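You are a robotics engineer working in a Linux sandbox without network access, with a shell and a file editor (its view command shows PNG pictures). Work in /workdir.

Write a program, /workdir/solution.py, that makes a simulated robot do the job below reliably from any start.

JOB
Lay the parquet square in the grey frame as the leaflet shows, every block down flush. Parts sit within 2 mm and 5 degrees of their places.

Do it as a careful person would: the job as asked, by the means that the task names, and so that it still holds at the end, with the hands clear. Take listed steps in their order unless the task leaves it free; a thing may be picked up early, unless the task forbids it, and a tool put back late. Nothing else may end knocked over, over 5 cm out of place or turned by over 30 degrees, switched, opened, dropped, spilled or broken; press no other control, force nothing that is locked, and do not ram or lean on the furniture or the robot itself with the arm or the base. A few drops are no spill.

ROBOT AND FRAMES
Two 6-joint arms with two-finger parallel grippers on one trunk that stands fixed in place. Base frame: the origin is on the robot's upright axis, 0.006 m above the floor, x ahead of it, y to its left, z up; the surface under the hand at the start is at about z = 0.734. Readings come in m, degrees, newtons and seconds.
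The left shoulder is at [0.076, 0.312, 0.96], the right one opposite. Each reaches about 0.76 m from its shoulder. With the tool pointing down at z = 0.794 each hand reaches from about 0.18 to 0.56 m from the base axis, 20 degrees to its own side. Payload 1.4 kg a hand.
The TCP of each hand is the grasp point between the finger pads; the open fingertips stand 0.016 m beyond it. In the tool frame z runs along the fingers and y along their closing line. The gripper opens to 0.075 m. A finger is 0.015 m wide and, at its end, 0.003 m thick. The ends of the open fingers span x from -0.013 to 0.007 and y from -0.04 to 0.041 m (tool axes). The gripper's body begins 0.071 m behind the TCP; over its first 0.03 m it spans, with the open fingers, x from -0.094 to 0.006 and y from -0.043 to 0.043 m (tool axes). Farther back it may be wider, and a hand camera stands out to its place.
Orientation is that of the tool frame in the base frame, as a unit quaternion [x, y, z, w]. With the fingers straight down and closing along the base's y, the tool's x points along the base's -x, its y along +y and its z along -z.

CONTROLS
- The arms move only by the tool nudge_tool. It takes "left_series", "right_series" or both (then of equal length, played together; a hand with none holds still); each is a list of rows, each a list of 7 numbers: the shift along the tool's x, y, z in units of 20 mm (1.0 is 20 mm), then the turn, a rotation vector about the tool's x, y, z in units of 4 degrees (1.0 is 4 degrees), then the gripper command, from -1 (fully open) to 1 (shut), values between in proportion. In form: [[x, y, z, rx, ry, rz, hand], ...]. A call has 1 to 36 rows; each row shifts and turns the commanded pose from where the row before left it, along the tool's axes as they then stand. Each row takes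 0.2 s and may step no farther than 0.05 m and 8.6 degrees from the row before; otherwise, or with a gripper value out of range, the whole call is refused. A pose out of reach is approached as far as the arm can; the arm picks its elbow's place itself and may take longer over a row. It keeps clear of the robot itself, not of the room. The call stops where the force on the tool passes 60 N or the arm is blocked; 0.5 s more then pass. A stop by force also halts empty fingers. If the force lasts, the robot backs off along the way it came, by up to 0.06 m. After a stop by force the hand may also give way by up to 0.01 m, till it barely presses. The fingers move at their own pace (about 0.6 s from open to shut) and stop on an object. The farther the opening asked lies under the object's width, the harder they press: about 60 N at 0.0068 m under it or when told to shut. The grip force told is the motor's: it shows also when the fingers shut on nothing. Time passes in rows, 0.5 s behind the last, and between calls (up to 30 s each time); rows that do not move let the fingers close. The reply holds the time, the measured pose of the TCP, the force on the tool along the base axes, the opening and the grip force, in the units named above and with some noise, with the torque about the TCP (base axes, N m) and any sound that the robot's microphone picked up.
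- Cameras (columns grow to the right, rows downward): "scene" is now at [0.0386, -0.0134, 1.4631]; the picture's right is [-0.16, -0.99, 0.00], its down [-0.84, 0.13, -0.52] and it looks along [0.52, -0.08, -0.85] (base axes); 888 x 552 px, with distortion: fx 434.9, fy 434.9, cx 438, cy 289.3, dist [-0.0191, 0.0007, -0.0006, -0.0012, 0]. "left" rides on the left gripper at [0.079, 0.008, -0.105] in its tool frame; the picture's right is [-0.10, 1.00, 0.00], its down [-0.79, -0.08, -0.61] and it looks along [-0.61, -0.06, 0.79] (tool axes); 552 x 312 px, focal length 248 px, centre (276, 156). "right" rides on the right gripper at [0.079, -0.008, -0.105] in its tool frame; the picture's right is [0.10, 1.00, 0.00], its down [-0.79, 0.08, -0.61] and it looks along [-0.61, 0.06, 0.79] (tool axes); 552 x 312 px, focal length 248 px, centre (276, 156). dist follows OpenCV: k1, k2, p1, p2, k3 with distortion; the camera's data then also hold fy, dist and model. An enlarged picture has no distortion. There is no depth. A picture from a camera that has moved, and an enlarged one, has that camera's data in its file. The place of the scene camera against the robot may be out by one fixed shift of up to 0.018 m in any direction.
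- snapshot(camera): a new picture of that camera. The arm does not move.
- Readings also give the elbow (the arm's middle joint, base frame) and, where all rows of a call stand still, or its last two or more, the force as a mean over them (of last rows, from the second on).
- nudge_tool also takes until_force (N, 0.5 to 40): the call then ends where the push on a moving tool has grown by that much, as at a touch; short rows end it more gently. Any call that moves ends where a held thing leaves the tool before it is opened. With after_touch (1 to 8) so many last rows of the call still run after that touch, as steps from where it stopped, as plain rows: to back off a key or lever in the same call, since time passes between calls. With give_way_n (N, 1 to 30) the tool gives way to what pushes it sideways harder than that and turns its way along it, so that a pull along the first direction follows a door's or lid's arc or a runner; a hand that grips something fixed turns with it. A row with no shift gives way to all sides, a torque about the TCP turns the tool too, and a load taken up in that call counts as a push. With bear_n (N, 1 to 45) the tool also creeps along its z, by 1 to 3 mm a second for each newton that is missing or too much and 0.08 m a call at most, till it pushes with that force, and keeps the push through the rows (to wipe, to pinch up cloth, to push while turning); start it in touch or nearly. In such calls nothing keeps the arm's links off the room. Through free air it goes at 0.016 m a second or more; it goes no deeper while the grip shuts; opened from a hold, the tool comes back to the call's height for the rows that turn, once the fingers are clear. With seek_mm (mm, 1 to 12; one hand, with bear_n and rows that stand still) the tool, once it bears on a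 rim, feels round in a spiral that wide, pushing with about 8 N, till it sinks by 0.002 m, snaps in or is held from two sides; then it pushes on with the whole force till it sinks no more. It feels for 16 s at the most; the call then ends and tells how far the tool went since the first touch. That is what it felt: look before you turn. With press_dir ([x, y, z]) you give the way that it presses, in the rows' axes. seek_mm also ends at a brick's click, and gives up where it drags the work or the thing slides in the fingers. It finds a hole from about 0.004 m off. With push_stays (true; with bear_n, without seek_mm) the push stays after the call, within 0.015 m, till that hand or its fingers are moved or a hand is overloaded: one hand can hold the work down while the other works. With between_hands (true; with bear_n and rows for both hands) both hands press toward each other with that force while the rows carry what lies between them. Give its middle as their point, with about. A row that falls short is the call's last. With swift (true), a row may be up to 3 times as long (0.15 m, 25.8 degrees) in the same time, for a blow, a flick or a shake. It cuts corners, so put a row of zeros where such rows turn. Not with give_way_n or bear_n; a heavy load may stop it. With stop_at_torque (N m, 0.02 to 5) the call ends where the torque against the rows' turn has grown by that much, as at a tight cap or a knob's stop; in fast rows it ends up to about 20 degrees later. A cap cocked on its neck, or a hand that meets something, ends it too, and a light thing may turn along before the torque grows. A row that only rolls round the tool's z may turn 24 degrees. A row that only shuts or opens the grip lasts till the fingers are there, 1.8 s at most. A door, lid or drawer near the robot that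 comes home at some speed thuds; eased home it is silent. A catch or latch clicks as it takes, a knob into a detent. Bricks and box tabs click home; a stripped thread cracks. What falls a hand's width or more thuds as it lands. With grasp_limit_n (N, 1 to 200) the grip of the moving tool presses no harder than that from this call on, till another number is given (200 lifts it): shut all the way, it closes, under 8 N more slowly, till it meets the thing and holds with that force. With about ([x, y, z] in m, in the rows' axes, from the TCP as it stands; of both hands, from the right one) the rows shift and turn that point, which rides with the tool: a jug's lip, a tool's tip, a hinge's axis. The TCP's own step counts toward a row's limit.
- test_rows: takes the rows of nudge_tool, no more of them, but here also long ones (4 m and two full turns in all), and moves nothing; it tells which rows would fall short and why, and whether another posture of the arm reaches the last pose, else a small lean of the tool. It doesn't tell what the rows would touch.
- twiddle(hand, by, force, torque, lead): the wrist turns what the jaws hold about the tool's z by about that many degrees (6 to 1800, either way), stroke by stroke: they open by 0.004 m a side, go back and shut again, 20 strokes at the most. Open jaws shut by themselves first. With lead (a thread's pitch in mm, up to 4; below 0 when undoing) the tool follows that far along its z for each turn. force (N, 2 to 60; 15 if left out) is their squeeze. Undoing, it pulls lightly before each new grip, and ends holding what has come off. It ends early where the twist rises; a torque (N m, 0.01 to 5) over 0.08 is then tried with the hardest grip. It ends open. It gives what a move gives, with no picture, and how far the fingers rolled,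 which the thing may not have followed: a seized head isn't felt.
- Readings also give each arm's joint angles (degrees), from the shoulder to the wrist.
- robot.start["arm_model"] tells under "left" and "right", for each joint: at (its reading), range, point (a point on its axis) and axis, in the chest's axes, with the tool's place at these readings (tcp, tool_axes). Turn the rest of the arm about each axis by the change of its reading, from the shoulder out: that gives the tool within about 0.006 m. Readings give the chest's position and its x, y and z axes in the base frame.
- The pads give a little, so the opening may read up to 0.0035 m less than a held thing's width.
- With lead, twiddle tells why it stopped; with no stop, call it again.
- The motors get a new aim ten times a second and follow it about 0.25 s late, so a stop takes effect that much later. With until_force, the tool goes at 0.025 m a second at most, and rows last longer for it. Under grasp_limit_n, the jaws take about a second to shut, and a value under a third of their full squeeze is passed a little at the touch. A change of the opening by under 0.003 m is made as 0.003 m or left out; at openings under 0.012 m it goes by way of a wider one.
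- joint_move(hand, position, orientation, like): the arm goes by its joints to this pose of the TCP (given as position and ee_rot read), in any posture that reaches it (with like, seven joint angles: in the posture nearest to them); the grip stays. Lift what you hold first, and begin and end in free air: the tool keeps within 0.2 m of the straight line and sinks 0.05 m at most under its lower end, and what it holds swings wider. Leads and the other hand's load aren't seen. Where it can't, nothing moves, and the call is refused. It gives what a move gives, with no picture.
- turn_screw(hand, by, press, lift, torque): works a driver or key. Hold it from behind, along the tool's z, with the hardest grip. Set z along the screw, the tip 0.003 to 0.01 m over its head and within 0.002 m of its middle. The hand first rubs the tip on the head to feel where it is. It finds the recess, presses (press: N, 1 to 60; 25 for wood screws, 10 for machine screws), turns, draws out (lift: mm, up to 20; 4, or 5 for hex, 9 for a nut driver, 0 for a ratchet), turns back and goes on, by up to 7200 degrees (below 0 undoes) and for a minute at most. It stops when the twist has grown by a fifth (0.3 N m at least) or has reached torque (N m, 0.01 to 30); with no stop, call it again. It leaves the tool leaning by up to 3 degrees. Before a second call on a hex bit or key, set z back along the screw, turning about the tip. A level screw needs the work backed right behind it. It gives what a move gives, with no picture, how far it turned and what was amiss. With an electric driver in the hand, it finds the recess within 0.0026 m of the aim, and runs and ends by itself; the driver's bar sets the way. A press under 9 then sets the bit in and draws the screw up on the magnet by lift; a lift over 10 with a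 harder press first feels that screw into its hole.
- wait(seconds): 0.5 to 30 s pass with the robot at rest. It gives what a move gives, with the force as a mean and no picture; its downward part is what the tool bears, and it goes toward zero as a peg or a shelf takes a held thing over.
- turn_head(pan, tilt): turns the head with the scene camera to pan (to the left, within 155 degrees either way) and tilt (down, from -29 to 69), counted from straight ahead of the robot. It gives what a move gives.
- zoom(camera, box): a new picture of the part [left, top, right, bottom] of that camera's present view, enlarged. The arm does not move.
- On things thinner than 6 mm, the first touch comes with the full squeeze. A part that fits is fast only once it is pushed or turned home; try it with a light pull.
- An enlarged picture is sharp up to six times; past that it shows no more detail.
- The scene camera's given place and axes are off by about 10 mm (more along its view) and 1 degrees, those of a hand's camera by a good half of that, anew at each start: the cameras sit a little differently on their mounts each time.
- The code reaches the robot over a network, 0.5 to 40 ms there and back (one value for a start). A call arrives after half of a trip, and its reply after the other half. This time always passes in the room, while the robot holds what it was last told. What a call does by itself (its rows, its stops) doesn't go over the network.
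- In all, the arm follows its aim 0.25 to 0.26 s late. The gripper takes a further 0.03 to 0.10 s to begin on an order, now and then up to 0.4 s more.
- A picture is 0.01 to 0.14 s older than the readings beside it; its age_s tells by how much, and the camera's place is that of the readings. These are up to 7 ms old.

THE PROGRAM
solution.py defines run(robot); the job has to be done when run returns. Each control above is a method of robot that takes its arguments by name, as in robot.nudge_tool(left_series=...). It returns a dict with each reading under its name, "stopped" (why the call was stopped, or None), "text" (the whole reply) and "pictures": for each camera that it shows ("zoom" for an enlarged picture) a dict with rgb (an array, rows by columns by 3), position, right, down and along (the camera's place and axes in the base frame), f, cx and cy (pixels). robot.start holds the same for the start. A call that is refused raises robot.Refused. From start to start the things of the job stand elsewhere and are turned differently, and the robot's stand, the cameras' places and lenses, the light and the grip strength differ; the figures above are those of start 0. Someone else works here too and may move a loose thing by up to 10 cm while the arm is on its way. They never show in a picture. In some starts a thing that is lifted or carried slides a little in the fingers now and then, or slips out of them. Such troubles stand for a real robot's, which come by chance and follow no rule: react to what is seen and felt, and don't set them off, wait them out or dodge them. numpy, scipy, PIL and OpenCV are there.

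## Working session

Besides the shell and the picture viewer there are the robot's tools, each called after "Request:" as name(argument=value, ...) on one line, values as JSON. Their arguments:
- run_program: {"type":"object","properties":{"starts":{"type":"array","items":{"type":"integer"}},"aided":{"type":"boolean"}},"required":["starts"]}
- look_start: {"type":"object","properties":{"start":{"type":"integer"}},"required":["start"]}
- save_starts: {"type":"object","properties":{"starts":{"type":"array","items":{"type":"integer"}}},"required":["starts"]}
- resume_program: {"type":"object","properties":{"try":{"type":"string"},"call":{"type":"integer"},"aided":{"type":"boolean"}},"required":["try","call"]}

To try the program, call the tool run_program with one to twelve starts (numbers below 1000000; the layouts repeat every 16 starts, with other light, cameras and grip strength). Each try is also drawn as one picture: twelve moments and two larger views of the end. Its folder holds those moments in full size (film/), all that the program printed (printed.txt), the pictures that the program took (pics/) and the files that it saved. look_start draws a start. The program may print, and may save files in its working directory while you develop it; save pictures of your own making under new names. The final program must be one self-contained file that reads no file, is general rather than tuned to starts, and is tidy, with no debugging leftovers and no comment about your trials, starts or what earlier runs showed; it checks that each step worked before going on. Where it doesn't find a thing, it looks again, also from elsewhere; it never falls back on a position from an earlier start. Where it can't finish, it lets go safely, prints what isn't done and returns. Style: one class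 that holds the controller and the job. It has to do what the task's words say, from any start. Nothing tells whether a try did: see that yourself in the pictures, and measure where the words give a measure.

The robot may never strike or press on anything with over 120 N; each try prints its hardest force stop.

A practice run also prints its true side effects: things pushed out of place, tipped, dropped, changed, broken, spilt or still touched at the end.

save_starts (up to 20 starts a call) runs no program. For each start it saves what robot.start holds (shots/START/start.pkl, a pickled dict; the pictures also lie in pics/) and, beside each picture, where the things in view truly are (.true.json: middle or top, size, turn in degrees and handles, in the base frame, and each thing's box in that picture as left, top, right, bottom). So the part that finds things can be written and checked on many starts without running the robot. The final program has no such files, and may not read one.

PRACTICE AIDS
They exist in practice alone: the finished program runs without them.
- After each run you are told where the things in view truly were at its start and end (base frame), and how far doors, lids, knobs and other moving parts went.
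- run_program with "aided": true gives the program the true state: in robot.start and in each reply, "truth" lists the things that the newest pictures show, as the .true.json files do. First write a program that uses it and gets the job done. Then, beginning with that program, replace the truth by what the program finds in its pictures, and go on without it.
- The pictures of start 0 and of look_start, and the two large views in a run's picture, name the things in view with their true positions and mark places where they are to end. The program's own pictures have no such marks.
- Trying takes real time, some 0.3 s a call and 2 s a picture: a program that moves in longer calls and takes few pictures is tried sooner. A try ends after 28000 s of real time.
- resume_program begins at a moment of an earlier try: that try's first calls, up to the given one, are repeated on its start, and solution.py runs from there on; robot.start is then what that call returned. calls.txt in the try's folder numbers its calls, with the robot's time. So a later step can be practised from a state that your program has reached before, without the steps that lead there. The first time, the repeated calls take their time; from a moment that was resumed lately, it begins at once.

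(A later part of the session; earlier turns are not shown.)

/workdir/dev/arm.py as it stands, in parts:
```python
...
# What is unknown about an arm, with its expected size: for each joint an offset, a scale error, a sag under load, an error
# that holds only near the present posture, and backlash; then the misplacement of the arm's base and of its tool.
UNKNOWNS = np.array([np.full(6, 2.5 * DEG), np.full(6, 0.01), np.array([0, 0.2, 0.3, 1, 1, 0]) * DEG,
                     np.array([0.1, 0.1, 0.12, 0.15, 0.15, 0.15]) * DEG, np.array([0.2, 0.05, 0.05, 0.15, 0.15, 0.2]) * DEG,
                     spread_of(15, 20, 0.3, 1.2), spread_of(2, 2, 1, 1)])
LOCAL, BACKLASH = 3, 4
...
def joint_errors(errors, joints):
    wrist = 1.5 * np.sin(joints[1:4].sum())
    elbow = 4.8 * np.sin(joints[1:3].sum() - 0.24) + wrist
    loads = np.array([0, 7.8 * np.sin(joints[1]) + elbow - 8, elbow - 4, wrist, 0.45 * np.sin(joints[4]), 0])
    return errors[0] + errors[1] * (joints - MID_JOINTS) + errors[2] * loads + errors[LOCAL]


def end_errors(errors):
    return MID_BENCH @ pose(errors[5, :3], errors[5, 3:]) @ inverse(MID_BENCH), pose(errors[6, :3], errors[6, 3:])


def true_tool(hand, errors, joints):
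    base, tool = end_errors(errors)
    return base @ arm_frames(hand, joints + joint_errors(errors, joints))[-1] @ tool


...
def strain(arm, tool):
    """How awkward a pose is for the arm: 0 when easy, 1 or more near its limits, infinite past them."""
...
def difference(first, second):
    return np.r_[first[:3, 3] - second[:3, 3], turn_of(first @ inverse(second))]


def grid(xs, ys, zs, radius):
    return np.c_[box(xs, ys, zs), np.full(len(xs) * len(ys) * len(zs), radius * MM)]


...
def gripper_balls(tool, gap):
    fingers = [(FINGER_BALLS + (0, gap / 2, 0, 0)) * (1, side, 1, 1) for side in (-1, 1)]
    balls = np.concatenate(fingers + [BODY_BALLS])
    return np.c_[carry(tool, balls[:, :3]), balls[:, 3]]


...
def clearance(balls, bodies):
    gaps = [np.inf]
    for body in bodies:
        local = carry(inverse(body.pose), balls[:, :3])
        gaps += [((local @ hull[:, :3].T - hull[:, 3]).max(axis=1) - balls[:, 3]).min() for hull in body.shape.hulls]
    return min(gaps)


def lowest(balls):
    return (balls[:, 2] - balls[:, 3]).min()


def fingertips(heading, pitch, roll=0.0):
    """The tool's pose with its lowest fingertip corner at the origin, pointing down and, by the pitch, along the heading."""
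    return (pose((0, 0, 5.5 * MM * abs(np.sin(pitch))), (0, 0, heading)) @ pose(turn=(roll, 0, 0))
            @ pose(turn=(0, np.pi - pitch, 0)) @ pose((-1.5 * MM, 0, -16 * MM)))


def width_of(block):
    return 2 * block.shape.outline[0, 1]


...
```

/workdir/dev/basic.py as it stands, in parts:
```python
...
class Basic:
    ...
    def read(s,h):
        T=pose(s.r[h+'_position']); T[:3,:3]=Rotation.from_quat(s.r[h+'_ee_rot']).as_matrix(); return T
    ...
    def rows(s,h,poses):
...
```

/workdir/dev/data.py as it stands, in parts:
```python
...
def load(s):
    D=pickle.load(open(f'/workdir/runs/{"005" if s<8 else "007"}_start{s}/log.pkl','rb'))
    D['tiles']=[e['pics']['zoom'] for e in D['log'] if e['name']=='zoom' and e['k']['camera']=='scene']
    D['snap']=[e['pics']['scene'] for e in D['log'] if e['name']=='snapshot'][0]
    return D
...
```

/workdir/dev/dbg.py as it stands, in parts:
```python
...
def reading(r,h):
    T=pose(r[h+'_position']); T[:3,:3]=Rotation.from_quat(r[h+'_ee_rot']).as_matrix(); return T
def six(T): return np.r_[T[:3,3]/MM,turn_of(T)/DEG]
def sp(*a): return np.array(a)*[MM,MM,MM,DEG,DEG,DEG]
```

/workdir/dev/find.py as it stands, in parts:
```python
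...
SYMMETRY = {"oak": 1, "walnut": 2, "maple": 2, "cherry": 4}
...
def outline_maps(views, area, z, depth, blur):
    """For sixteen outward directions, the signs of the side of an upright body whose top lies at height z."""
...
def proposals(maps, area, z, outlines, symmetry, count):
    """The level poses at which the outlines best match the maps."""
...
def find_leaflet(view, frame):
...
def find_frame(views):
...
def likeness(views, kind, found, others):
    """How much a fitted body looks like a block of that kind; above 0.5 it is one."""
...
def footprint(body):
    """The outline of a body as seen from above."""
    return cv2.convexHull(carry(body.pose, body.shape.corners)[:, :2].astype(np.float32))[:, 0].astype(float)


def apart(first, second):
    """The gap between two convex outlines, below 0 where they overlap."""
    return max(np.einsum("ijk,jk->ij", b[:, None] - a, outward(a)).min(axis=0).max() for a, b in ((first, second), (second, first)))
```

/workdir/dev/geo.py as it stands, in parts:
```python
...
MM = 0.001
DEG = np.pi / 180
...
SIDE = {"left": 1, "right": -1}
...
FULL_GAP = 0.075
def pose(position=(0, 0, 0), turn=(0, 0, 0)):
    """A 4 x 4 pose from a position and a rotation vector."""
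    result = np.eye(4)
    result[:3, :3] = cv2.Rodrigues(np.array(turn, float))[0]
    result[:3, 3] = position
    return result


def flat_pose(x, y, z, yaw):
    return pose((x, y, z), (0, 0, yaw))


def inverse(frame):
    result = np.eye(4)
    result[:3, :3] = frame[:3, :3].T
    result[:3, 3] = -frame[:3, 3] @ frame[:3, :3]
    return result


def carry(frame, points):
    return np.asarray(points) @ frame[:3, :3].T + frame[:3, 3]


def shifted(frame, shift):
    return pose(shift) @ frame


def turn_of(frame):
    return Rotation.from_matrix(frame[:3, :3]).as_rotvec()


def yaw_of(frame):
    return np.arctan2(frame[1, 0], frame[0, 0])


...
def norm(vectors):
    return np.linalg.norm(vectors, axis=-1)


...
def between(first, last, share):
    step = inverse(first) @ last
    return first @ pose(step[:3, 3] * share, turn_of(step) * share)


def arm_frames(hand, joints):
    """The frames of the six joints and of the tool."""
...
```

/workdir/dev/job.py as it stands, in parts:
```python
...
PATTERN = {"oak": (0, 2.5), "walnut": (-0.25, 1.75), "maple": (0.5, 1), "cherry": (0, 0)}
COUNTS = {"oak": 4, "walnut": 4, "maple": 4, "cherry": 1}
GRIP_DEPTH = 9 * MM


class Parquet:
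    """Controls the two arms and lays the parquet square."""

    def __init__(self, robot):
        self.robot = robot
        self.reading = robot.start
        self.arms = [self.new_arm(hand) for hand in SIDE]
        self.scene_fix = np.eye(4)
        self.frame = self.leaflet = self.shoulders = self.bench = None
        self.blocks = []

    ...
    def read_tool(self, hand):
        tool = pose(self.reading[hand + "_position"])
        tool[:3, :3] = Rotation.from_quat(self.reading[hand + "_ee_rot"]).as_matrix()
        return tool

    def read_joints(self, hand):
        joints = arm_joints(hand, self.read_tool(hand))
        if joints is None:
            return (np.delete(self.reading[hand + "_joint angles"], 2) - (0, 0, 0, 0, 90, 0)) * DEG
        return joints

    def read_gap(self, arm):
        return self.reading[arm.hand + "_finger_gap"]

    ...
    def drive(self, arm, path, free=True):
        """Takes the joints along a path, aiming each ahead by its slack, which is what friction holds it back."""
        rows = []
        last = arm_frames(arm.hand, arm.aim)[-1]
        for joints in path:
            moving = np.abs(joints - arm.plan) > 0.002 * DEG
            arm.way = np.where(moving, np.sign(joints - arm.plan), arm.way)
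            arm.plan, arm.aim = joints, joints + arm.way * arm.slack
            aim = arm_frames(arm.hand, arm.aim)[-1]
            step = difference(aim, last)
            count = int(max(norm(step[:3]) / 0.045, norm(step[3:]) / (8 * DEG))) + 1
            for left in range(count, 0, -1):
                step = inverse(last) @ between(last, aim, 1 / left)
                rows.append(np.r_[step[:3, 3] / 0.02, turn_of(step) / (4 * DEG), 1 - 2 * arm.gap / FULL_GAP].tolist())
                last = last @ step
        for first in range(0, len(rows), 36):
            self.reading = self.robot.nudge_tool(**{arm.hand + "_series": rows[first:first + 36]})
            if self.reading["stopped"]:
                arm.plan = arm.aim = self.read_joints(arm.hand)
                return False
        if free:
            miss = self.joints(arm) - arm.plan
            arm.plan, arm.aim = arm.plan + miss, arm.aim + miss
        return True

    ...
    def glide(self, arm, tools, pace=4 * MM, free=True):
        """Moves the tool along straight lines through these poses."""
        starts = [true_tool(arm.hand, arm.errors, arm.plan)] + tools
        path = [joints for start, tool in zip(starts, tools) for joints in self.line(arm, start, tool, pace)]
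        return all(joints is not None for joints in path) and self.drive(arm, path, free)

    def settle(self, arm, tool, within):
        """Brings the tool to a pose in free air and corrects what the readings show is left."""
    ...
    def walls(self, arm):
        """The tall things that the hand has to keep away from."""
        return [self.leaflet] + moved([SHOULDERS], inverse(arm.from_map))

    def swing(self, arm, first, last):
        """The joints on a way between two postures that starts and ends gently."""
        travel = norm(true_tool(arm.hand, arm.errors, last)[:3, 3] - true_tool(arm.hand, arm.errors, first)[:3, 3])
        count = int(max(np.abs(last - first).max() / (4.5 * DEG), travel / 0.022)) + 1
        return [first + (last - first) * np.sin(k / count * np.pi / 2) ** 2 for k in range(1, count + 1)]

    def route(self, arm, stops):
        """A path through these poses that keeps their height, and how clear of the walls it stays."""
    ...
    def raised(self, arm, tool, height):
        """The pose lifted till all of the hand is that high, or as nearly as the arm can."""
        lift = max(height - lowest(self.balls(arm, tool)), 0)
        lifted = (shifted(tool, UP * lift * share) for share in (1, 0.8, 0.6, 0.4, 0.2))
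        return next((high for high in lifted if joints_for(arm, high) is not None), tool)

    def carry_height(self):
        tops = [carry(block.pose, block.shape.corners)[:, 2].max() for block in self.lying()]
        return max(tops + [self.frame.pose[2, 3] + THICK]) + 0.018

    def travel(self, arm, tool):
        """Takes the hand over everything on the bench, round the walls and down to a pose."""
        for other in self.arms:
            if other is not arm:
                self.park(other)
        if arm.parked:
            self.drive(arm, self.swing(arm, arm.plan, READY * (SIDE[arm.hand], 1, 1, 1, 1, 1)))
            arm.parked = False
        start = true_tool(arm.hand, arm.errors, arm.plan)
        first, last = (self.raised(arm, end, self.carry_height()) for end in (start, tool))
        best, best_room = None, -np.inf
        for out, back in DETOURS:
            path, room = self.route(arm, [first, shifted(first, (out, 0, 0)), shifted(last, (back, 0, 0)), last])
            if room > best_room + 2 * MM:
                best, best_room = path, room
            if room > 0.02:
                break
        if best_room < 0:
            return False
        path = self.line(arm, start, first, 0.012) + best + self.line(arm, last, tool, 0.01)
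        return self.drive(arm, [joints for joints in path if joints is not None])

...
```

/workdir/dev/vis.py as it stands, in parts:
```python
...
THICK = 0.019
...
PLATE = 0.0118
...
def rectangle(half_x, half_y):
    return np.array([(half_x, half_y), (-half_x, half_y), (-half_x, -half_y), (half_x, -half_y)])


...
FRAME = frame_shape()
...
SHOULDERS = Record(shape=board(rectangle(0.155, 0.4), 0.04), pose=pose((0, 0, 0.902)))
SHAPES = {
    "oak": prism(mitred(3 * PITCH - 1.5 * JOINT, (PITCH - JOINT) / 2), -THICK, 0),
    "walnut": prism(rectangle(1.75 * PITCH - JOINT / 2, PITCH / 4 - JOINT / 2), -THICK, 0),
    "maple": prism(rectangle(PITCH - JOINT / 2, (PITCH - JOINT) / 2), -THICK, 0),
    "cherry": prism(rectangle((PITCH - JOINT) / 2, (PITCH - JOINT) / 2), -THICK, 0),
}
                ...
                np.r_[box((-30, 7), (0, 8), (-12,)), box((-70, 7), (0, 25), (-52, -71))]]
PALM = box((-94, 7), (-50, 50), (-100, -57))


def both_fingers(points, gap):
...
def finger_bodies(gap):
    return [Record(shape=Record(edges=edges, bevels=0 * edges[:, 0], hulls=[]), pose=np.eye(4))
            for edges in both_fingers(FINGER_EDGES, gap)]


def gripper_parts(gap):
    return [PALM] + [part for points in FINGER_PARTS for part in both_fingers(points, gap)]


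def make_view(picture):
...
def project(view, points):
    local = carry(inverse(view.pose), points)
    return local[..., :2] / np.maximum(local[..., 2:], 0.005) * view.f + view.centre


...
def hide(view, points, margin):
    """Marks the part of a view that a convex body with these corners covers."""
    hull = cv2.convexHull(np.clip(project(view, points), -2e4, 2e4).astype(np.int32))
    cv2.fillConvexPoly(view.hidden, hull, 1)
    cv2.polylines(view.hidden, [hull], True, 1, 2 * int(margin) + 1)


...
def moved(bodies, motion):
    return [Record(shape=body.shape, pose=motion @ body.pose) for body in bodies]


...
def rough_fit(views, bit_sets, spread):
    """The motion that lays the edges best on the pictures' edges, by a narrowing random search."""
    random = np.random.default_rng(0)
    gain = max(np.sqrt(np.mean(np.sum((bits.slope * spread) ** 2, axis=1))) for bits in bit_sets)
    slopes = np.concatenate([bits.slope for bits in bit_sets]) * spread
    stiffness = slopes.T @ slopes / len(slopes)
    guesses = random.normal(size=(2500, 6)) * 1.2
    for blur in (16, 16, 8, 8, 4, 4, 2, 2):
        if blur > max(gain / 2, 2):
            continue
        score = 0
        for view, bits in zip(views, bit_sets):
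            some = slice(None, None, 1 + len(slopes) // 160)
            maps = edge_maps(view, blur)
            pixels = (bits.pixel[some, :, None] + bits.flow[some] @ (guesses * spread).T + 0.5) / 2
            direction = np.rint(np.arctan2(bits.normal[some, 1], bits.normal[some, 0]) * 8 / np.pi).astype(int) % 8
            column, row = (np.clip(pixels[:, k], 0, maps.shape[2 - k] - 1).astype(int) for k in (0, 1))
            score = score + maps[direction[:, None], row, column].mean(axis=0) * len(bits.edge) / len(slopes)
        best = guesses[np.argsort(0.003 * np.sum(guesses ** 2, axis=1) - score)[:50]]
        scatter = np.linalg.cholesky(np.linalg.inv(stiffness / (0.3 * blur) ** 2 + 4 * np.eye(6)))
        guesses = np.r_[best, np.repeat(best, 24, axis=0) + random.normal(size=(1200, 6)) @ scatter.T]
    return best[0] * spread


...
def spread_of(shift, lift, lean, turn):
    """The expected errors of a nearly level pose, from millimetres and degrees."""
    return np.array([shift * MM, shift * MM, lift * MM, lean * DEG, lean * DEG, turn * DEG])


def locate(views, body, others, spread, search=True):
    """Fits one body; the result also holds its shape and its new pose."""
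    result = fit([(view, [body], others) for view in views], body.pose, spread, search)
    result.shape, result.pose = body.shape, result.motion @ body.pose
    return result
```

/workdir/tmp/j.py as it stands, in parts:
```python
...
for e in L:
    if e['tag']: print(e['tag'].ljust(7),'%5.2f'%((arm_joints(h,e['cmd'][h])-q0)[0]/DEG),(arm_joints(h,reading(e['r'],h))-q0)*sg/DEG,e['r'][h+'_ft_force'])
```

```bash
cd /workdir && python3 - <<'E'
s=open('/workdir/dev/job.py').read()
a=s.index('    def travel(self, arm, tool):')
s=s[:a]+'''    def travel(self, arm, tool, parking=False):
        """Takes the hand over everything on the bench, round the walls and down to a pose."""
        if not parking:
            self.park(*(other for other in self.arms if other is not arm))
        start = true_tool(arm.hand, arm.errors, arm.plan)
        height = self.carry_height() + (0.08 if parking or arm.parked else 0)
        first, last = (self.raised(arm, end, height) for end in (start, tool))
        best, best_room = None, -np.inf
        for out, back in DETOURS:
            stops = [first] + [shifted(end, (by, 0, 0)) for end, by in ((first, out), (last, back)) if by] + [last]
            path, room = self.route(arm, stops)
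            if room > best_room + 2 * MM:
                best, best_room = path, room
            if room > 0.02:
                break
        if best_room < 0:
            return False
        arm.parked = parking
        path = self.line(arm, start, first, 0.012) + best + self.line(arm, last, tool, 0.012)
        return self.drive(arm, [joints for joints in path if joints is not None])

    def park(self, *arms):
        """Swings the arms out to their sides, where the scene camera sees past them."""
        for arm in arms:
            joints = PARKED * (SIDE[arm.hand], 1, 1, 1, 1, 1)
            if not arm.parked and not (self.frame and self.travel(arm, true_tool(arm.hand, arm.errors, joints), parking=True)):
                arm.parked = self.drive(arm, self.swing(arm, arm.plan, joints))

    def grip(self, arm, gap):
        arm.gap = gap
        return self.drive(arm, [arm.plan] * 2, free=False)

    # Seeing.

    def scene_view(self, box):
        view = make_view(self.robot.zoom(camera="scene", box=[int(value) for value in box])["pictures"]["zoom"])
        view.pose = self.scene_fix @ view.pose
        for body in (self.leaflet, self.shoulders):
            if body:
                hide(view, carry(body.pose, body.shape.corners[:4]), 3)
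        for arm in self.arms:
            if not arm.parked:
                self.hide_arm(view, arm)
        return view

    def hide_arm(self, view, arm):
        tool, joints = self.tool(arm), self.joints(arm)
        for part in gripper_parts(self.read_gap(arm)) + [HAND_CAMERA]:
            hide(view, carry(tool, part), 0.003 * view.f)
        links = arm_frames(arm.hand, joints + joint_errors(arm.errors, joints))
        points = [carry(inverse(arm.from_map), link[:3, 3]) for link in links[1:5]] + [carry(tool, (-0.044, 0, -0.11))]
        for first, last, radius in zip(points, points[1:], (0.07, 0.085, 0.06, 0.05)):
            hide(view, np.array([first, last]), radius * view.f / norm((first + last) / 2 - view.pose[:3, 3]))

    def scene_box(self, points):
        pixels = np.clip(project(self.overview, points), 0, self.overview.hidden.shape[::-1])
        return np.r_[pixels.min(axis=0), pixels.max(axis=0)]

    def close_up(self, body, margin):
        """Views of a body from the scene camera: one, or none if it is out of the picture."""
        corners = carry(body.pose, body.shape.corners)
        box = self.scene_box((corners[:, None] + np.c_[rectangle(margin, margin), np.zeros(4)]).reshape(-1, 3))
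        return [self.scene_view(box)] if np.all(box[2:] - box[:2] > 20) else []

    def aim_head(self, pan, tilt):
        """Turns the head and finds the frame from there."""
        self.reading = self.robot.turn_head(pan=float(pan), tilt=float(tilt))
        height, width = self.robot.start["pictures"]["scene"]["rgb"].shape[:2]
        self.overview = self.scene_view((0, 0, width, height))
        found = find_frame([self.overview])
        if found:
            views = self.close_up(found, 0.02)
            for search in (True, False):
                found = locate(views, found, [], spread_of(4, 8, 1, 1), search)
        return found if found and found.support > 0.7 else None

    def find_workplace(self):
        """Finds the frame, levels the scene camera by it, and finds the leaflet and the robot's own shoulder plate."""
        found = self.aim_head(0, 58) or self.aim_head(25, 54) or self.aim_head(-25, 54)
        if found:
            found = self.aim_head(np.arctan(carry(found.pose, WORK_AREA.mean(axis=0))[1]) / DEG, 58)
        if not found:
            return False
        self.frame = Record(shape=FRAME, pose=flat_pose(*found.pose[:3, 3], yaw_of(found.pose)))
        self.bench = self.frame.pose[2, 3] - PLATE
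        self.scene_fix = self.frame.pose @ inverse(found.pose)
        self.overview.pose = self.scene_fix @ self.overview.pose
        self.leaflet = find_leaflet(self.overview, self.frame)
        self.shoulders = locate([self.overview], SHOULDERS, [], spread_of(10, 10, 0.1, 1))
        return True

    def lying(self, *left_out):
        left_out += tuple(arm.block for arm in self.arms)
        return [block for block in self.blocks if not any(block is other for other in left_out)]

    def missing(self, kind):
        return COUNTS[kind] - sum(block.kind == kind for block in self.blocks)

    def discover(self, views, corners, lift):
        """Adds the missing blocks that the views show with their undersides this far above the bench."""
        area = np.array([corners.min(axis=0), corners.max(axis=0)])[:, :2]
        z = self.bench + lift + THICK
        known = [self.frame] + self.lying()
        maps = outline_maps(views, area, z, THICK, 4)
        finds = []
        for kind in filter(self.missing, PATTERN):
            for guess in proposals(maps, area, z, [SHAPES[kind].outline], SYMMETRY[kind], 25):
                found = locate(views, Record(shape=SHAPES[kind], pose=guess), known, spread_of(4, 0.5, 0.1, 3))
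                finds.append((likeness(views, kind, found, known), kind, found))
        for score, kind, found in sorted(finds, key=lambda find: -find[0]):
            if score > 0.5 and self.missing(kind) and all(apart(footprint(found), footprint(body)) > -3 * MM for body in [self.frame] + self.lying()):
                self.blocks.append(Record(kind=kind, shape=found.shape, pose=flat_pose(*found.pose[:3, 3], yaw_of(found.pose)), slot=None))

    def survey(self):
        self.park(*self.arms)
        corners = carry(self.frame.pose, WORK_AREA)
        left, top, right, bottom = self.scene_box(corners)
        views = [self.scene_view((x, y, x + (right - left) * 0.36, y + (bottom - top) * 0.54))
                 for x in left + (right - left) * np.array([0, 0.32, 0.64]) for y in (top, top + (bottom - top) * 0.46)]
        self.discover(views, corners, 0)

    def find_fingers(self, arm):
        """Finds where the hand's camera sits from how it sees the fingers at three openings."""
        sights = []
        for gap in (FULL_GAP, 0.049, 0.023):
            self.grip(arm, gap)
            view = make_view(self.robot.zoom(camera=arm.hand, box=[110, 75, 442, 263])["pictures"]["zoom"])
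            view.pose = sights[0][0].pose if sights else inverse(self.read_tool(arm.hand)) @ view.pose
            sights.append((view, finger_bodies(self.read_gap(arm)), []))
        found = fit(sights, np.eye(4), spread_of(5, 5, 0.6, 0.6))
        if found.support > 0.6:
            arm.camera = inverse(found.motion) @ view.pose

    def look(self, arm):
        """Takes a view with the hand's camera, and learns from the things in it how the arm's readings err."""
        view = make_view(self.robot.snapshot(camera=arm.hand)["pictures"][arm.hand])
        joints = self.read_joints(arm.hand)
        forget(arm, joints)
        tool, effects = self.tool(arm), error_effects(arm, joints)
        expected = effects @ arm.doubt @ effects.T
        view.pose = tool @ arm.camera
        for part in gripper_parts(self.read_gap(arm)):
            hide(view, carry(tool, part), 4)
        unloaded = view.hidden.copy()
        if arm.block:
            hide(view, carry(tool @ arm.hold, arm.block.shape.corners), 5)
        spread = np.hypot(1.3 * np.sqrt(np.diag(expected)), spread_of(2, 2, 0.5, 0.5))
        found = fit([(view, [self.frame] + self.lying(), [self.leaflet])], pose(tool[:3, 3]), spread)
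        view.placed = found.support > 0.6 and found.count > 15
        if view.placed:
            noise = 4 * found.covariance + np.diag(spread_of(0.15, 0.15, 0.04, 0.04) ** 2)
            gain = arm.doubt @ effects.T @ np.linalg.inv(expected + noise)
            arm.errors = arm.errors + (gain @ difference(inverse(found.motion) @ tool, tool)).reshape(UNKNOWNS.shape) * UNKNOWNS
            arm.doubt = arm.doubt - gain @ effects @ arm.doubt
            arm.from_map, arm.from_tool = map(inverse, end_errors(arm.errors))
        view.pose, view.hidden, view.maps = self.tool(arm) @ arm.camera, unloaded, {}
        return view

    def calibrate(self, arm):
        """Lets the hand look at the things on the bench from several postures."""
        middle = np.clip(self.frame.pose[1, 3], 0.3 * SIDE[arm.hand] - 0.25, 0.3 * SIDE[arm.hand] + 0.25)
        good = 0
        for x, y, heading, pitch in ((0.33, 0, 0, 0), (0.35, 0.15, -60, -10), (0.35, -0.15, 60, 10), (0.4, 0, 0, -25)) * 2:
            tool = pose((x, middle + y, self.bench + (0.1 if good else 0.18))) @ fingertips(heading * DEG, pitch * DEG)
            if strain(arm, tool) < np.inf and self.travel(arm, tool):
                if arm.camera is None:
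                    self.find_fingers(arm)
                good += arm.camera is not None and self.look(arm).placed
            if good == 3:
                break
        return good > 1
'''
s=s.replace("GRIP_DEPTH = 9 * MM\n",'''GRIP_DEPTH = 9 * MM
WORK_AREA = box((-330, 380), (-560, 720), (0,))
PARKED = np.array([95, 5, 100, 75, 0, 0]) * DEG
DETOURS = sorted(itertools.product((0, -0.05, 0.05, -0.11, 0.11), repeat=2), key=lambda pair: abs(pair[0]) + abs(pair[1]))
''').replace("self.frame = self.leaflet = self.shoulders","self.overview = self.frame = self.leaflet = self.shoulders")
open('/workdir/dev/job.py','w').write(s)
s=open('/workdir/dev/arm.py').read()
s=s.replace('''def grid(xs''','''def error_effects(arm, joints):
    """How each of the arm's unknowns, at its expected size, shifts and turns the tool."""
    trials = [arm.errors] + [arm.errors + 1e-3 * UNKNOWNS * one.reshape(UNKNOWNS.shape) for one in np.eye(UNKNOWNS.size)]
    tools = [true_tool(arm.hand, errors, joints + errors[BACKLASH] * arm.way) for errors in trials]
    return np.array([difference(tool, tools[0]) for tool in tools[1:]]).T / 1e-3


def forget(arm, joints):
    """Fades the local errors by how far the arm has gone since they were seen."""
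    keep = np.ones(UNKNOWNS.shape)
    keep[LOCAL] = 0.9 * np.exp(-norm(joints - arm.looked_from) / (40 * DEG))
    arm.errors, arm.looked_from = arm.errors * keep, joints
    arm.doubt = arm.doubt * np.outer(keep, keep) + np.diag(1 - keep.ravel() ** 2)


def grid(xs''')
open('/workdir/dev/arm.py','w').write(s)
s=open('/workdir/dev/vis.py').read()
s=s.replace("PALM = box((-94, 7), (-50, 50), (-100, -57))\n","PALM = box((-94, 7), (-50, 50), (-100, -57))\nHAND_CAMERA = box((0, 115), (-35, 35), (-145, -88))\n")
open('/workdir/dev/vis.py','w').write(s)
E
cat > dev/spy.py <<'E'
"""Development wrapper: logs robot calls, method calls and fits; can replay a log."""
import pickle,time,traceback,os
import job,vis
from dbg import *
class Spy:
    def __init__(s,robot):
        s.robot=robot; s.start=robot.start; s.Refused=robot.Refused; s.log=[]; s.t=0
    def __getattr__(s,name):
        def f(**k):
            t=time.time(); r=getattr(s.robot,name)(**k); s.t+=time.time()-t
            q=dict(r); q['pictures']={c:dict(p,rgb=cv2.imencode('.png',p['rgb'],[cv2.IMWRITE_PNG_COMPRESSION,1])[1]) for c,p in r['pictures'].items()}
            s.log.append((name,k,q))
            if r.get('stopped'): say('STOPPED',r['stopped'])
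            for line in r['text'].splitlines():
                if not any(line.startswith(x) for x in ('left_','right_','time_s','chest','head')) and name=='nudge_tool' and line.strip() and line not in SEEN: SEEN.add(line); say('TEXT',line[:200])
            return r
        return f
SEEN=set()
class Replay:
    class Refused(Exception): pass
    def __init__(s,path):
        D=pickle.load(open(path+'/log.pkl','rb')); s.start=D['start']; s.all=D['log']; s.n=0
    def __getattr__(s,name):
        def f(**k):
            if s.n>=len(s.all) or s.all[s.n][0]!=name: raise EOFError(f'replay ends at {s.n}')
            r=dict(s.all[s.n][2]); s.n+=1; r['pictures']={c:dict(p,rgb=cv2.imdecode(p['rgb'],1)) for c,p in r['pictures'].items()}; return r
        return f
S=Record(depth=0,out=None,spy=None,job=None,fits=[],keep=False)
def say(*a):
    print(f'{len(S.spy.log):4d} '+'  '*S.depth+' '.join(fmt(x) for x in a),file=S.out,flush=True)
def rel(T):
    F=S.job.frame; T=inverse(F.pose)@T if F else T
    return '<%.1f %.1f %.1f y%.1f t%.1f>'%(*T[:3,3]/MM,yaw_of(T)/DEG,np.arccos(min(abs(T[2,2]),1))/DEG)
def fmt(x):
    if isinstance(x,np.ndarray): return rel(x) if x.shape==(4,4) else str(np.round(x,2)) if x.size<13 else f'arr{x.shape}'
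    if isinstance(x,(float,np.floating)): return '%.4g'%x
    if isinstance(x,Record):
        d=vars(x)
        if 'hand' in d: return d['hand']
        if 'hidden' in d: return 'view'
        if 'kind' in d: return d['kind']+rel(d['pose'])
        if 'support' in d: return 'fit(%.2f)'%d['support']+(rel(d['pose']) if 'pose' in d else '')
        return '{'+' '.join(f'{k}={fmt(v)}' for k,v in d.items() if k not in('shape','tool','hold'))+'}'
    if isinstance(x,(list,tuple)): return '['+' '.join(fmt(y) for y in x[:4])+(' ..]' if len(x)>4 else ']')
    return str(x)
def traced(cls,names,quiet=()):
    for n in names:
        if not hasattr(cls,n): continue
        def w(self,*a,_f=getattr(cls,n),_n=n,**k):
            say(_n,*a,*[f'{p}={fmt(q)}' for p,q in k.items()]); S.depth+=1
            try: r=_f(self,*a,**k)
            except Exception as e: say('!!',repr(e)); raise
            finally: S.depth-=1
            if r is False or isinstance(r,np.bool_) and not r or _n in quiet: say('->',_n,r)
            return r
        setattr(cls,n,w)
def hook():
    P=job.Parquet
    fit0=vis.fit
    def fit(*a,**k):
        r=fit0(*a,**k); S.last=r
        if S.keep: S.fits.append((len(S.spy.log),[(Record(**vars(v)),moved(b,r.motion),moved(o,np.eye(4))) for v,b,o in a[0]],r))
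        return r
    import find,arm
    for m in (vis,find,arm,job): m.fit=fit
    look0=P.look
    def look(self,arm,*a,**k):
        T=self.tool(arm); v=look0(self,arm,*a,**k); say('look',arm.hand,'sup %.2f n%d'%(S.last.support,S.last.count),job.difference(self.tool(arm),T)/sp(1,1,1,1,1,1)); return v
    P.look=look
    ff=P.find_fingers
    def find_fingers(self,arm): r=ff(self,arm); say('fingers %.2f'%S.last.support,six(S.last.motion)); return r
    P.find_fingers=find_fingers
    d0=P.drive
    def drive(self,arm,path,*a,**k):
        q0=self.joints(arm); a0=arm.aim; w0=arm.way; r=d0(self,arm,path,*a,**k)
        d=job.difference(self.tool(arm),job.true_tool(arm.hand,arm.errors,path[-1]))/sp(1,1,1,1,1,1)
        S.moves.append(dict(n=len(S.spy.log),hand=arm.hand,q0=q0,a0=a0,w0=w0,path=path,q1=self.joints(arm),w1=arm.way,slack=arm.slack.copy(),free=k.get('free',a[0] if a else True),held=bool(arm.block)))
        say('drive %d'%len(path),'miss',d.round(1),'F',np.array(self.reading[arm.hand+'_ft_force']).round(),'gap %.1f'%(self.read_gap(arm)/MM)); return r
    P.drive=drive
    traced(P,'find_workplace survey calibrate park travel pick lay set_down release push press drag relay check_hold refresh search recover inspect advance seat insert centre take_out tip_over'.split()+['best_plan','best_relay'],('best_plan','best_relay'))
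def run(robot,body,out='trace.txt'):
    S.spy=Spy(robot); S.out=open(out,'w'); S.moves=[]; hook(); t=time.time()
    try:
        S.job=job.Parquet(S.spy); body(S.job)
    except EOFError as e: print(e)
    except Exception: print(traceback.format_exc()[-900:])
    finally:
        say('real %.0f s, robot %.0f s'%(time.time()-t,S.spy.t))
        for a in S.job.arms: say(a.hand,'slack',a.slack/DEG,'offsets',a.errors[0]/DEG,'backlash',a.errors[4]/DEG,'base',a.errors[5]/sp(1,1,1,1,1,1))
        if not isinstance(robot,Replay): pickle.dump(dict(start=robot.start,log=S.spy.log,moves=S.moves),open('log.pkl','wb'))
E
cat > solution.py <<'E'
import sys; sys.path.insert(0,'/workdir/dev')
import spy
from job import *
def body(j):
    j.park(*j.arms); j.find_workplace(); j.survey(); spy.say(len(j.blocks))
    for a in j.arms: print(len(j.blocks),j.calibrate(a))
    j.close_up(j.frame,.1)
def run(robot): spy.run(robot,body)
E
```

```text
(no output)
```

Request:
run_program(starts=[12,1], aided=true)

```text
start 12: the program ran to its end; ended at 39 s after 26 calls; force stops 0; side effects: none; picture: runs/009_start12/film.png
truly, at the start (base frame, m): oak border middle [0.312, -0.293, 0.757], turned -20.0 degrees; oak border middle [0.345, -0.385, 0.757], turned -7.0 degrees; oak border middle [0.254, -0.435, 0.757], turned 170.0 degrees; oak border middle [0.3, -0.52, 0.757], turned 164.0 degrees; walnut strip middle [0.566, 0.156, 0.757], turned -150.0 degrees; walnut strip middle [0.485, 0.071, 0.757], turned -174.0 degrees; walnut strip middle [0.656, 0.352, 0.757], turned -99.0 degrees; walnut strip middle [0.522, 0.412, 0.757], turned 34.0 degrees; maple block middle [0.348, 0.196, 0.757], turned -127.0 degrees; maple block middle [0.348, 0.322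, 0.757], turned -88.0 degrees; maple block middle [0.453, 0.248, 0.757], turned 74.0 degrees; maple block middle [0.27, 0.252, 0.757], turned 77.0 degrees; cherry square middle [0.278, 0.042, 0.757], turned -89.0 degrees; stripped gear middle [0.372, 0.683, 0.752], turned -68.0 degrees; blue tray middle [0.49, 0.595, 0.76], turned -102.0 degrees; leaflet middle [0.697, -0.278, 0.88], turned -90.0 degrees
truly, at the end (base frame, m): oak border middle [0.312, -0.293, 0.757], turned -20.0 degrees; oak border middle [0.345, -0.385, 0.757], turned -7.0 degrees; oak border middle [0.254, -0.435, 0.757], turned 170.0 degrees; oak border middle [0.3, -0.52, 0.757], turned 164.0 degrees; walnut strip middle [0.566, 0.156, 0.757], turned -150.0 degrees; walnut strip middle [0.485, 0.071, 0.757], turned -174.0 degrees; walnut strip middle [0.656, 0.352, 0.757], turned -99.0 degrees; maple block middle [0.348, 0.196, 0.757], turned -127.0 degrees; maple block middle [0.348, 0.322, 0.757], turned -88.0 degrees; maple block middle [0.453, 0.248, 0.757], turned 74.0 degrees; maple block middle [0.27, 0.252, 0.757], turned 77.0 degrees; cherry square middle [0.278, 0.042, 0.757], turned -89.0 degrees
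13 True
                                                ~~^^^^^^^^^^^^^^^^^^^^^^
  File "/workdir/dev/job.py", line 63, in drive
    step = inverse(last) @ between(last, aim, 1 / left)
                           ~~~~~~~^^^^^^^^^^^^^^^^^^^^^
  File "/workdir/dev/geo.py", line 73, in between
    return first @ pose(step[:3, 3] * share, turn_of(step) * share)
                                             ~~~~~~~^^^^^^
  File "/workdir/dev/geo.py", line 52, in turn_of
    return Rotation.from_matrix(frame[:3, :3]).as_rotvec()
           ~~~~~~~~~~~~~~~~~~~~^^^^^^^^^^^^^^^
  File "scipy/spatial/transform/_rotation.pyx", line 1143, in scipy.spatial.transform._rotation.Rotation.from_matrix
ValueError: Non-positive determinant (left-handed or null coordinate frame) in rotation matrix 0: [[   17454.75    17740.46  -434919.67]
 [   17740.46    18030.84  -442038.59]
 [ -434919.67  -442038.59 10836882.77]].

start 1: the program ran to its end; ended at 39 s after 26 calls; force stops 0; side effects: none; picture: runs/009_start1/film.png
truly, at the start (base frame, m): oak border middle [0.318, -0.191, 0.741], turned -79.0 degrees; oak border middle [0.409, -0.396, 0.741], turned 150.0 degrees; oak border middle [0.377, -0.506, 0.741], turned -10.0 degrees; oak border middle [0.426, -0.575, 0.741], turned 175.0 degrees; walnut strip middle [0.716, 0.029, 0.741], turned 171.0 degrees; walnut strip middle [0.659, 0.084, 0.741], turned -4.0 degrees; walnut strip middle [0.538, 0.353, 0.741], turned 115.0 degrees; walnut strip middle [0.717, 0.224, 0.741], turned -43.0 degrees; maple block middle [0.443, -0.014, 0.741], turned -73.0 degrees; maple block middle [0.529, 0.186, 0.741], turned 69.0 degrees; maple block middle [0.409, 0.096, 0.741], turned -25.0 degrees; maple block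 middle [0.402, 0.202, 0.741], turned -43.0 degrees; cherry square middle [0.619, -0.029, 0.741], turned 65.0 degrees; stripped gear middle [0.42, 0.593, 0.736], turned -66.0 degrees; blue tray middle [0.541, 0.509, 0.744], turned -100.0 degrees
truly, at the end (base frame, m): oak border middle [0.318, -0.191, 0.741], turned -79.0 degrees; oak border middle [0.409, -0.396, 0.741], turned 150.0 degrees; oak border middle [0.377, -0.506, 0.741], turned -10.0 degrees; oak border middle [0.426, -0.575, 0.741], turned 175.0 degrees; walnut strip middle [0.716, 0.029, 0.741], turned 171.0 degrees; walnut strip middle [0.659, 0.084, 0.741], turned -4.0 degrees; walnut strip middle [0.538, 0.353, 0.741], turned 115.0 degrees; walnut strip middle [0.717, 0.224, 0.741], turned -43.0 degrees; maple block middle [0.443, -0.014, 0.741], turned -73.0 degrees; maple block middle [0.529, 0.186, 0.741], turned 69.0 degrees; maple block middle [0.409, 0.096, 0.741], turned -25.0 degrees; maple block middle [0.402, 0.202, 0.741], turned -43.0 degrees; cherry square middle [0.619, -0.029, 0.741], turned 65.0 degrees
13 True
    ~~~~~~~~~~^^^^^^^^^^^^^^^^^^^^^^^^^^^^^^^^^^^^^^^^^^^^^^^^^^^^^^^^
  File "/workdir/dev/spy.py", line 75, in drive
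    q0=self.joints(arm); a0=arm.aim; w0=arm.way; r=d0(self,arm,path,*a,**k)
                                                   ~~^^^^^^^^^^^^^^^^^^^^^^
  File "/workdir/dev/job.py", line 64, in drive
    rows.append(np.r_[step[:3, 3] / 0.02, turn_of(step) / (4 * DEG), 1 - 2 * arm.gap / FULL_GAP].tolist())
                                          ~~~~~~~^^^^^^
  File "/workdir/dev/geo.py", line 52, in turn_of
    return Rotation.from_matrix(frame[:3, :3]).as_rotvec()
           ~~~~~~~~~~~~~~~~~~~~^^^^^^^^^^^^^^^
  File "scipy/spatial/transform/_rotation.pyx", line 1143, in scipy.spatial.transform._rotation.Rotation.from_matrix
ValueError: Non-positive determinant (left-handed or null coordinate frame) in rotation matrix 0: [[ 0. -0.  0.]
 [-0.  0. -0.]
 [ 0. -0.  0.]].
```

```bash
cd /workdir && cat runs/009_start12/trace.txt; grep -v drive runs/009_start1/trace.txt
```

```text
   0 park left right
   1   TEXT left joints allow a turn about the tool's z of: [120.0, -120.0]
   1   drive 15 miss [ 0.3 -0.   5.6  1.3 -0.1  0.1] F [-0. -1. -1.] gap 75.0
   2   TEXT right joints allow a turn about the tool's z of: [120.0, -120.0]
   2   drive 25 miss [-3.1  0.7  1.4 -0.2  0.4  0.1] F [0. 1. 1.] gap 75.0
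   2 find_workplace
   8 survey
   8   park left right
  14 13
  14 calibrate left
  14   travel left <-90.9 146.5 184.2 y-171.9 t0.0>
  14     park right
  15     TEXT left joints allow a turn about the tool's z of: [160.0, -80.0]
  15     drive 34 miss [  1.3 -12.8   4.6  -1.4  -1.   -0.3] F [-1.  2. -1.] gap 75.0
  16   drive 2 miss [ 0.2 -0.1  0.1 -0.1  0.  -0. ] F [-2.  1. -1.] gap 75.0
  18   drive 2 miss [ 0.1 -0.4 -0.1 -0.1 -0.  -0.1] F [-1.  2. -0.] gap 49.0
  20   drive 2 miss [ 0.2 -0.7 -0.1 -0.1  0.   0.2] F [-1.  1. -1.] gap 23.0
  21   fingers 1.00 [-0.86 -2.87 -3.28 -0.2  -0.62 -0.18]
  22   look left sup 0.99 n198 [-17.13   8.93  30.1    0.03  -3.37  -3.78]
  22   travel left <-91.0 294.3 104.7 y128.1 t10.0>
  22     park right
  23     TEXT left joints allow a turn about the tool's z of: [90.0, -150.0]
  23     drive 20 miss [-5.3  5.9  1.1  0.6  1.6  0. ] F [-0.  1. -0.] gap 23.0
  24   look left sup 0.98 n90 [-9.65  1.66 -0.34 -0.55  0.13 -0.23]
  24   travel left <-90.9 146.5 104.2 y-171.9 t0.0>
  24     park right
  25     TEXT left joints allow a turn about the tool's z of: [160.0, -70.0]
  25     drive 20 miss [ 0.  -3.5  0.9 -0.6 -0.2 -0.1] F [-2.  1.  1.] gap 23.0
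  26   look left sup 0.98 n167 [-1.71  2.8  -1.43  0.02 -0.12  0.09]
  26 calibrate right
  26   travel right <-68.8 -9.7 184.2 y-171.9 t0.0>
  26     park left
  26       travel left <-480.4 610.1 216.8 y-81.0 t3.5> parking=True
  26         !! ValueError('Non-positive determinant (left-handed or null coordinate frame) in rotation matrix 0: [[   17454.75    17740.46  -434919.67]\n [   17740.46    18030.84  -442038.59]\n [ -434919.67  -442038.59 10836882.77]].')
  26       !! ValueError('Non-positive determinant (left-handed or null coordinate frame) in rotation matrix 0: [[   17454.75    17740.46  -434919.67]\n [   17740.46    18030.84  -442038.59]\n [ -434919.67  -442038.59 10836882.77]].')
  26     !! ValueError('Non-positive determinant (left-handed or null coordinate frame) in rotation matrix 0: [[   17454.75    17740.46  -434919.67]\n [   17740.46    18030.84  -442038.59]\n [ -434919.67  -442038.59 10836882.77]].')
  26   !! ValueError('Non-positive determinant (left-handed or null coordinate frame) in rotation matrix 0: [[   17454.75    17740.46  -434919.67]\n [   17740.46    18030.84  -442038.59]\n [ -434919.67  -442038.59 10836882.77]].')
  26 real 32 s, robot 25 s
  26 left slack [0.45 0.9  0.55 0.55 0.65 0.55] offsets [-0.76 -1.18  1.38 -2.51 -1.48  2.95] backlash [-0.16 -0.   -0.    0.01 -0.02 -0.01] base [-22.14   9.86  29.19   0.07  -0.06   0.15]
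  26 right slack [0.45 0.9  0.55 0.55 0.65 0.55] offsets [0. 0. 0. 0. 0. 0.] backlash [0. 0. 0. 0. 0. 0.] base [0. 0. 0. 0. 0. 0.]
   0 park left right
   1   TEXT left joints allow a turn about the tool's z of: [120.0, -120.0]
   2   TEXT right joints allow a turn about the tool's z of: [120.0, -120.0]
   2 find_workplace
   8 survey
   8   park left right
  14 13
  14 calibrate left
  14   travel left <-203.3 211.0 184.2 y-174.1 t0.0>
  14     park right
  15     TEXT left joints allow a turn about the tool's z of: [160.0, -80.0]
  21   fingers 1.00 [ 1.2  -2.21 -4.58  0.   -0.21 -0.1 ]
  22   look left sup 0.94 n128 [ 14.83  39.37 -22.05   1.1    3.08   2.28]
  22   travel left <-197.8 358.6 104.7 y125.9 t10.0>
  22     park right
  23     TEXT left joints allow a turn about the tool's z of: [90.0, -150.0]
  24   look left sup 0.96 n77 [ 4.74 -4.1  -1.62 -0.95 -0.58 -0.08]
  24   travel left <-203.3 211.0 104.2 y-174.1 t0.0>
  24     park right
  25     TEXT left joints allow a turn about the tool's z of: [170.0, -70.0]
  26   look left sup 0.95 n130 [-0.87  2.16 -0.9   0.28  0.21 -0.02]
  26 calibrate right
  26   travel right <-179.6 -18.5 184.2 y-174.1 t0.0>
  26     park left
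  26       travel left <-531.5 695.0 233.7 y-77.4 t3.1> parking=True
  26         !! ValueError('Non-positive determinant (left-handed or null coordinate frame) in rotation matrix 0: [[ 0. -0.  0.]\n [-0.  0. -0.]\n [ 0. -0.  0.]].')
  26       !! ValueError('Non-positive determinant (left-handed or null coordinate frame) in rotation matrix 0: [[ 0. -0.  0.]\n [-0.  0. -0.]\n [ 0. -0.  0.]].')
  26     !! ValueError('Non-positive determinant (left-handed or null coordinate frame) in rotation matrix 0: [[ 0. -0.  0.]\n [-0.  0. -0.]\n [ 0. -0.  0.]].')
  26   !! ValueError('Non-positive determinant (left-handed or null coordinate frame) in rotation matrix 0: [[ 0. -0.  0.]\n [-0.  0. -0.]\n [ 0. -0.  0.]].')
  26 real 31 s, robot 25 s
  26 left slack [0.45 0.9  0.55 0.55 0.65 0.55] offsets [ 2.31  0.66  0.79  1.73  1.46 -0.12] backlash [-0.1   0.   -0.02 -0.01 -0.04 -0.01] base [ 14.79  20.63 -17.28  -0.03  -0.03  -0.74]
  26 right slack [0.45 0.9  0.55 0.55 0.65 0.55] offsets [0. 0. 0. 0. 0. 0.] backlash [0. 0. 0. 0. 0. 0.] base [0. 0. 0. 0. 0. 0.]
```

```bash
cd /workdir && python3 - <<'E'
s=open('/workdir/dev/job.py').read()
s=s.replace('''            for left in range(count, 0, -1):
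                step = inverse(last) @ between(last, aim, 1 / left)
                rows.append(np.r_[step[:3, 3] / 0.02, turn_of(step) / (4 * DEG), 1 - 2 * arm.gap / FULL_GAP].tolist())
                last = last @ step
''','''            for k in range(count):
                step = inverse(between(last, aim, k / count)) @ between(last, aim, (k + 1) / count)
                rows.append(np.r_[step[:3, 3] / 0.02, turn_of(step) / (4 * DEG), 1 - 2 * arm.gap / FULL_GAP].tolist())
            last = aim
''')
s+='''
    # Planning.

    def slot_pose(self, kind, side):
        return self.frame.pose @ flat_pose(0, 0, THICK, side * np.pi / 2) @ pose((*np.multiply(PATTERN[kind], PITCH), 0))

    def laid(self, *left_out):
        return [block for block in self.lying(*left_out) if block.slot is not None]

    def pose_cost(self, arm, tool):
        """How awkward it is to come down to a pose."""
        cost = strain(arm, tool)
        if cost == np.inf or clearance(gripper_balls(tool, 0.05), self.walls(arm)) < 0.015:
            return np.inf
        return max(cost, strain(arm, shifted(tool, UP * 0.04)))

    def room(self, tool, gap, bodies):
        balls = gripper_balls(tool, gap)
        near = [body for body in bodies if norm(body.pose[:3, 3] - tool[:3, 3]) < 0.35]
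        return min(clearance(balls, near), 3 * (lowest(balls) - self.bench))

    def take_cost(self, arm, block, tool, others):
        """How awkward it is to have the fingers round a block with the tool at this pose, and the best opening for it."""
        cost = self.pose_cost(arm, tool)
        if cost == np.inf:
            return cost, None
        room, gap = max((min(play, self.room(tool, width_of(block) + 2 * play, others)), width_of(block) + 2 * play)
                        for play in (2 * MM, 4 * MM, 7 * MM))
        return (cost + 4 * MM / room - 0.57 if room > 0.8 * MM else np.inf), gap

    def pick_options(self, arm, block, grasp, rolls=(0,)):
        others = [self.frame] + [other for other in self.lying() if other.shape is not block.shape or other.pose is not block.pose]
        for k, roll in itertools.product(range(SYMMETRY[block.kind]), rolls):
            turn = 2 * np.pi * k / SYMMETRY[block.kind]
            tool = flat_pose(0, 0, 0, turn) @ pose((grasp.along, 0, -grasp.depth)) @ fingertips(grasp.heading, grasp.pitch, roll)
            cost, gap = self.take_cost(arm, block, block.pose @ tool, others)
            if cost < np.inf:
                yield Record(arm=arm, block=block, grasp=grasp, tool=tool, gap=gap, cost=cost + abs(roll) * 8)

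    def lay_options(self, kind, side):
        """The ways to put a block into a slot, easiest first; one that is out of reach is set down short of it."""
        slot, shape = self.slot_pose(kind, side), SHAPES[kind]
        others = [footprint(block) for block in self.laid()]
        shorts = [0] + list(itertools.takewhile(
            lambda short: all(apart(footprint(Record(shape=shape, pose=slot @ pose((0, -short - 0.02, 0)))), other) > -MM for other in others),
            np.arange(0.012, 0.1, 0.012)))
        options = []
        for arm, grasp in itertools.product(self.arms, grasps_of(shape, GRIP_DEPTH)):
            cost, short = min((self.pose_cost(arm, slot @ pose((0, -short, 0)) @ grasp.tool) + (short and 2 + short * 15), short) for short in shorts)
            if cost < np.inf:
                options.append(Record(arm=arm, grasp=grasp, side=side, short=short, cost=1.5 * (cost + grasp.cost)))
        return sorted(options, key=lambda option: option.cost)

    def best_plan(self, blocks, lays):
        best, least = None, np.inf
        for lay in lays:
            if lay.cost >= least:
                break
            for block in blocks:
                for pick in self.pick_options(lay.arm, block, lay.grasp):
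                    if pick.cost + lay.cost < least:
                        best, least = (pick, lay), pick.cost + lay.cost
        return best

    # Handling blocks.

    def refresh(self, block, views, spread):
        found = locate(views, block, [self.frame] + self.lying(block), spread)
        if found.support < 0.65 or found.count < 6:
            return False
        block.pose = found.pose
        return True

    def check_hold(self, arm, spread):
        """Looks how the block sits in the fingers."""
        block = arm.block
        views = [self.look(arm)]
        block.pose = self.tool(arm) @ arm.hold
        views += self.close_up(block, 0.03)
        if not self.refresh(block, views, spread):
            return False
        arm.hold = inverse(self.tool(arm)) @ block.pose
        return True

    def pick(self, plan):
        arm, block = plan.arm, plan.block
        arm.gap = FULL_GAP
        self.travel(arm, shifted(block.pose @ plan.tool, UP * 0.035))
        self.refresh(block, [self.look(arm)], spread_of(2, 0.3, 0.1, 1.5))
        tool = block.pose @ plan.tool
        arm.gap = plan.gap
        self.glide(arm, [shifted(tool, UP * 0.015)])
        self.glide(arm, [tool])
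        self.settle(arm, tool, MM)
        self.grip(arm, 0)
        arm.block, arm.hold = block, inverse(plan.grasp.tool)
        self.glide(arm, [shifted(tool, UP * 0.03)])

    def lay(self, plan):
        arm, block = plan.arm, plan.arm.block
        slot = self.slot_pose(block.kind, plan.side) @ pose((0, 0.4 * MM - plan.short, 0))
        self.travel(arm, shifted(slot, UP * (THICK + 0.012)) @ inverse(arm.hold))
        self.check_hold(arm, np.array([3 * MM, 0.5 * MM, 2 * MM, DEG, DEG, DEG]))
        for height in (THICK + 0.004, THICK + 0.002):
            self.settle(arm, shifted(slot, UP * height) @ inverse(arm.hold), 0.5 * MM)
            self.check_hold(arm, spread_of(1, 1, 0.5, 0.5))
        self.glide(arm, [shifted(slot, UP * (0.001 if block.kind == "oak" else 0.011)) @ inverse(arm.hold)], 2 * MM, False)
        self.check_hold(arm, spread_of(1, 1, 0.5, 0.5))
        self.grip(arm, width_of(block) + 0.008)
        arm.block, block.slot, block.pose = None, plan.side, slot
        self.glide(arm, [shifted(self.tool(arm), UP * 0.03)])
        self.grip(arm, FULL_GAP)
        self.refresh(block, [self.look(arm)] + self.close_up(block, 0.03), spread_of(2, 2, 2, 1))
'''
open('/workdir/dev/job.py','w').write(s)
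s=open('/workdir/dev/arm.py').read()
s=s.replace('''def width_of(''','''def grasps_of(shape, depth):
    """The ways to pinch a block across its width, each with the tool's pose in the block's frame; the plainest first."""
    reach = min(shape.outline[3, 0] - 0.016, 0.054)
    grasps = [Record(along=along, heading=heading, pitch=pitch, depth=depth, tool=pose((along, 0, -depth)) @ fingertips(heading, pitch),
                     cost=(along / 0.04) ** 2 + (pitch / (30 * DEG)) ** 2)
              for along in (np.linspace(-reach, reach, 2 * int(reach / 0.016) + 1) if reach > 0.016 else (0,))
              for heading in (0, np.pi) for pitch in np.array([0, 12, 23, 33, -12, -23, -33]) * DEG]
    return sorted(grasps, key=lambda grasp: grasp.cost)


def width_of(''')
open('/workdir/dev/arm.py','w').write(s)
s=open('/workdir/dev/spy.py').read()
s=s.replace("('left_','right_',","('left','right',")
s=s.replace("    d0=P.drive\n",'''    rf=P.refresh
    def refresh(self,block,*a,**k):
        P0=block.pose; r=rf(self,block,*a,**k); say('refresh',block.kind,r,'%.2f n%d'%(S.last.support,S.last.count),'moved',six(inverse(P0)@block.pose).round(1),slot_error(self,block)); return r
    P.refresh=refresh
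    d0=P.drive
''').replace(' check_hold refresh ',' ')
s=s.replace("def hook():",'''def slot_error(j,b):
    E=[inverse(j.slot_pose(b.kind,k))@b.pose@flat_pose(0,0,0,2*np.pi*i/job.SYMMETRY[b.kind]) for k in range(4) for i in range(job.SYMMETRY[b.kind])]
    e=min((six(e) for e in E),key=norm)
    return 'slot'+str(e.round(1)) if norm(e[:2])<100 else ''
def hook():''')
open('/workdir/dev/spy.py','w').write(s)
E
cat > solution.py <<'E'
import sys; sys.path.insert(0,'/workdir/dev')
import spy
from job import *
def body(j):
    j.park(*j.arms); j.find_workplace(); j.survey(); spy.say(len(j.blocks))
    for a in j.arms: j.calibrate(a)
    try:
        for kind in PATTERN:
            sides=set(range(COUNTS[kind]))
            while sides:
                lays=max((j.lay_options(kind,s) for s in sides),key=lambda o:o[0].cost); sides.remove(lays[0].side)
                plan=j.best_plan([b for b in j.blocks if b.kind==kind and b.slot is None],[l for l in lays if not l.short])
                if not plan: print('no plan',kind); continue
                j.pick(plan[0]); j.lay(plan[1])
    finally:
        j.park(*j.arms); j.close_up(j.frame,.01)
def run(robot): spy.run(robot,body)
E
```

```text
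(no output)
```

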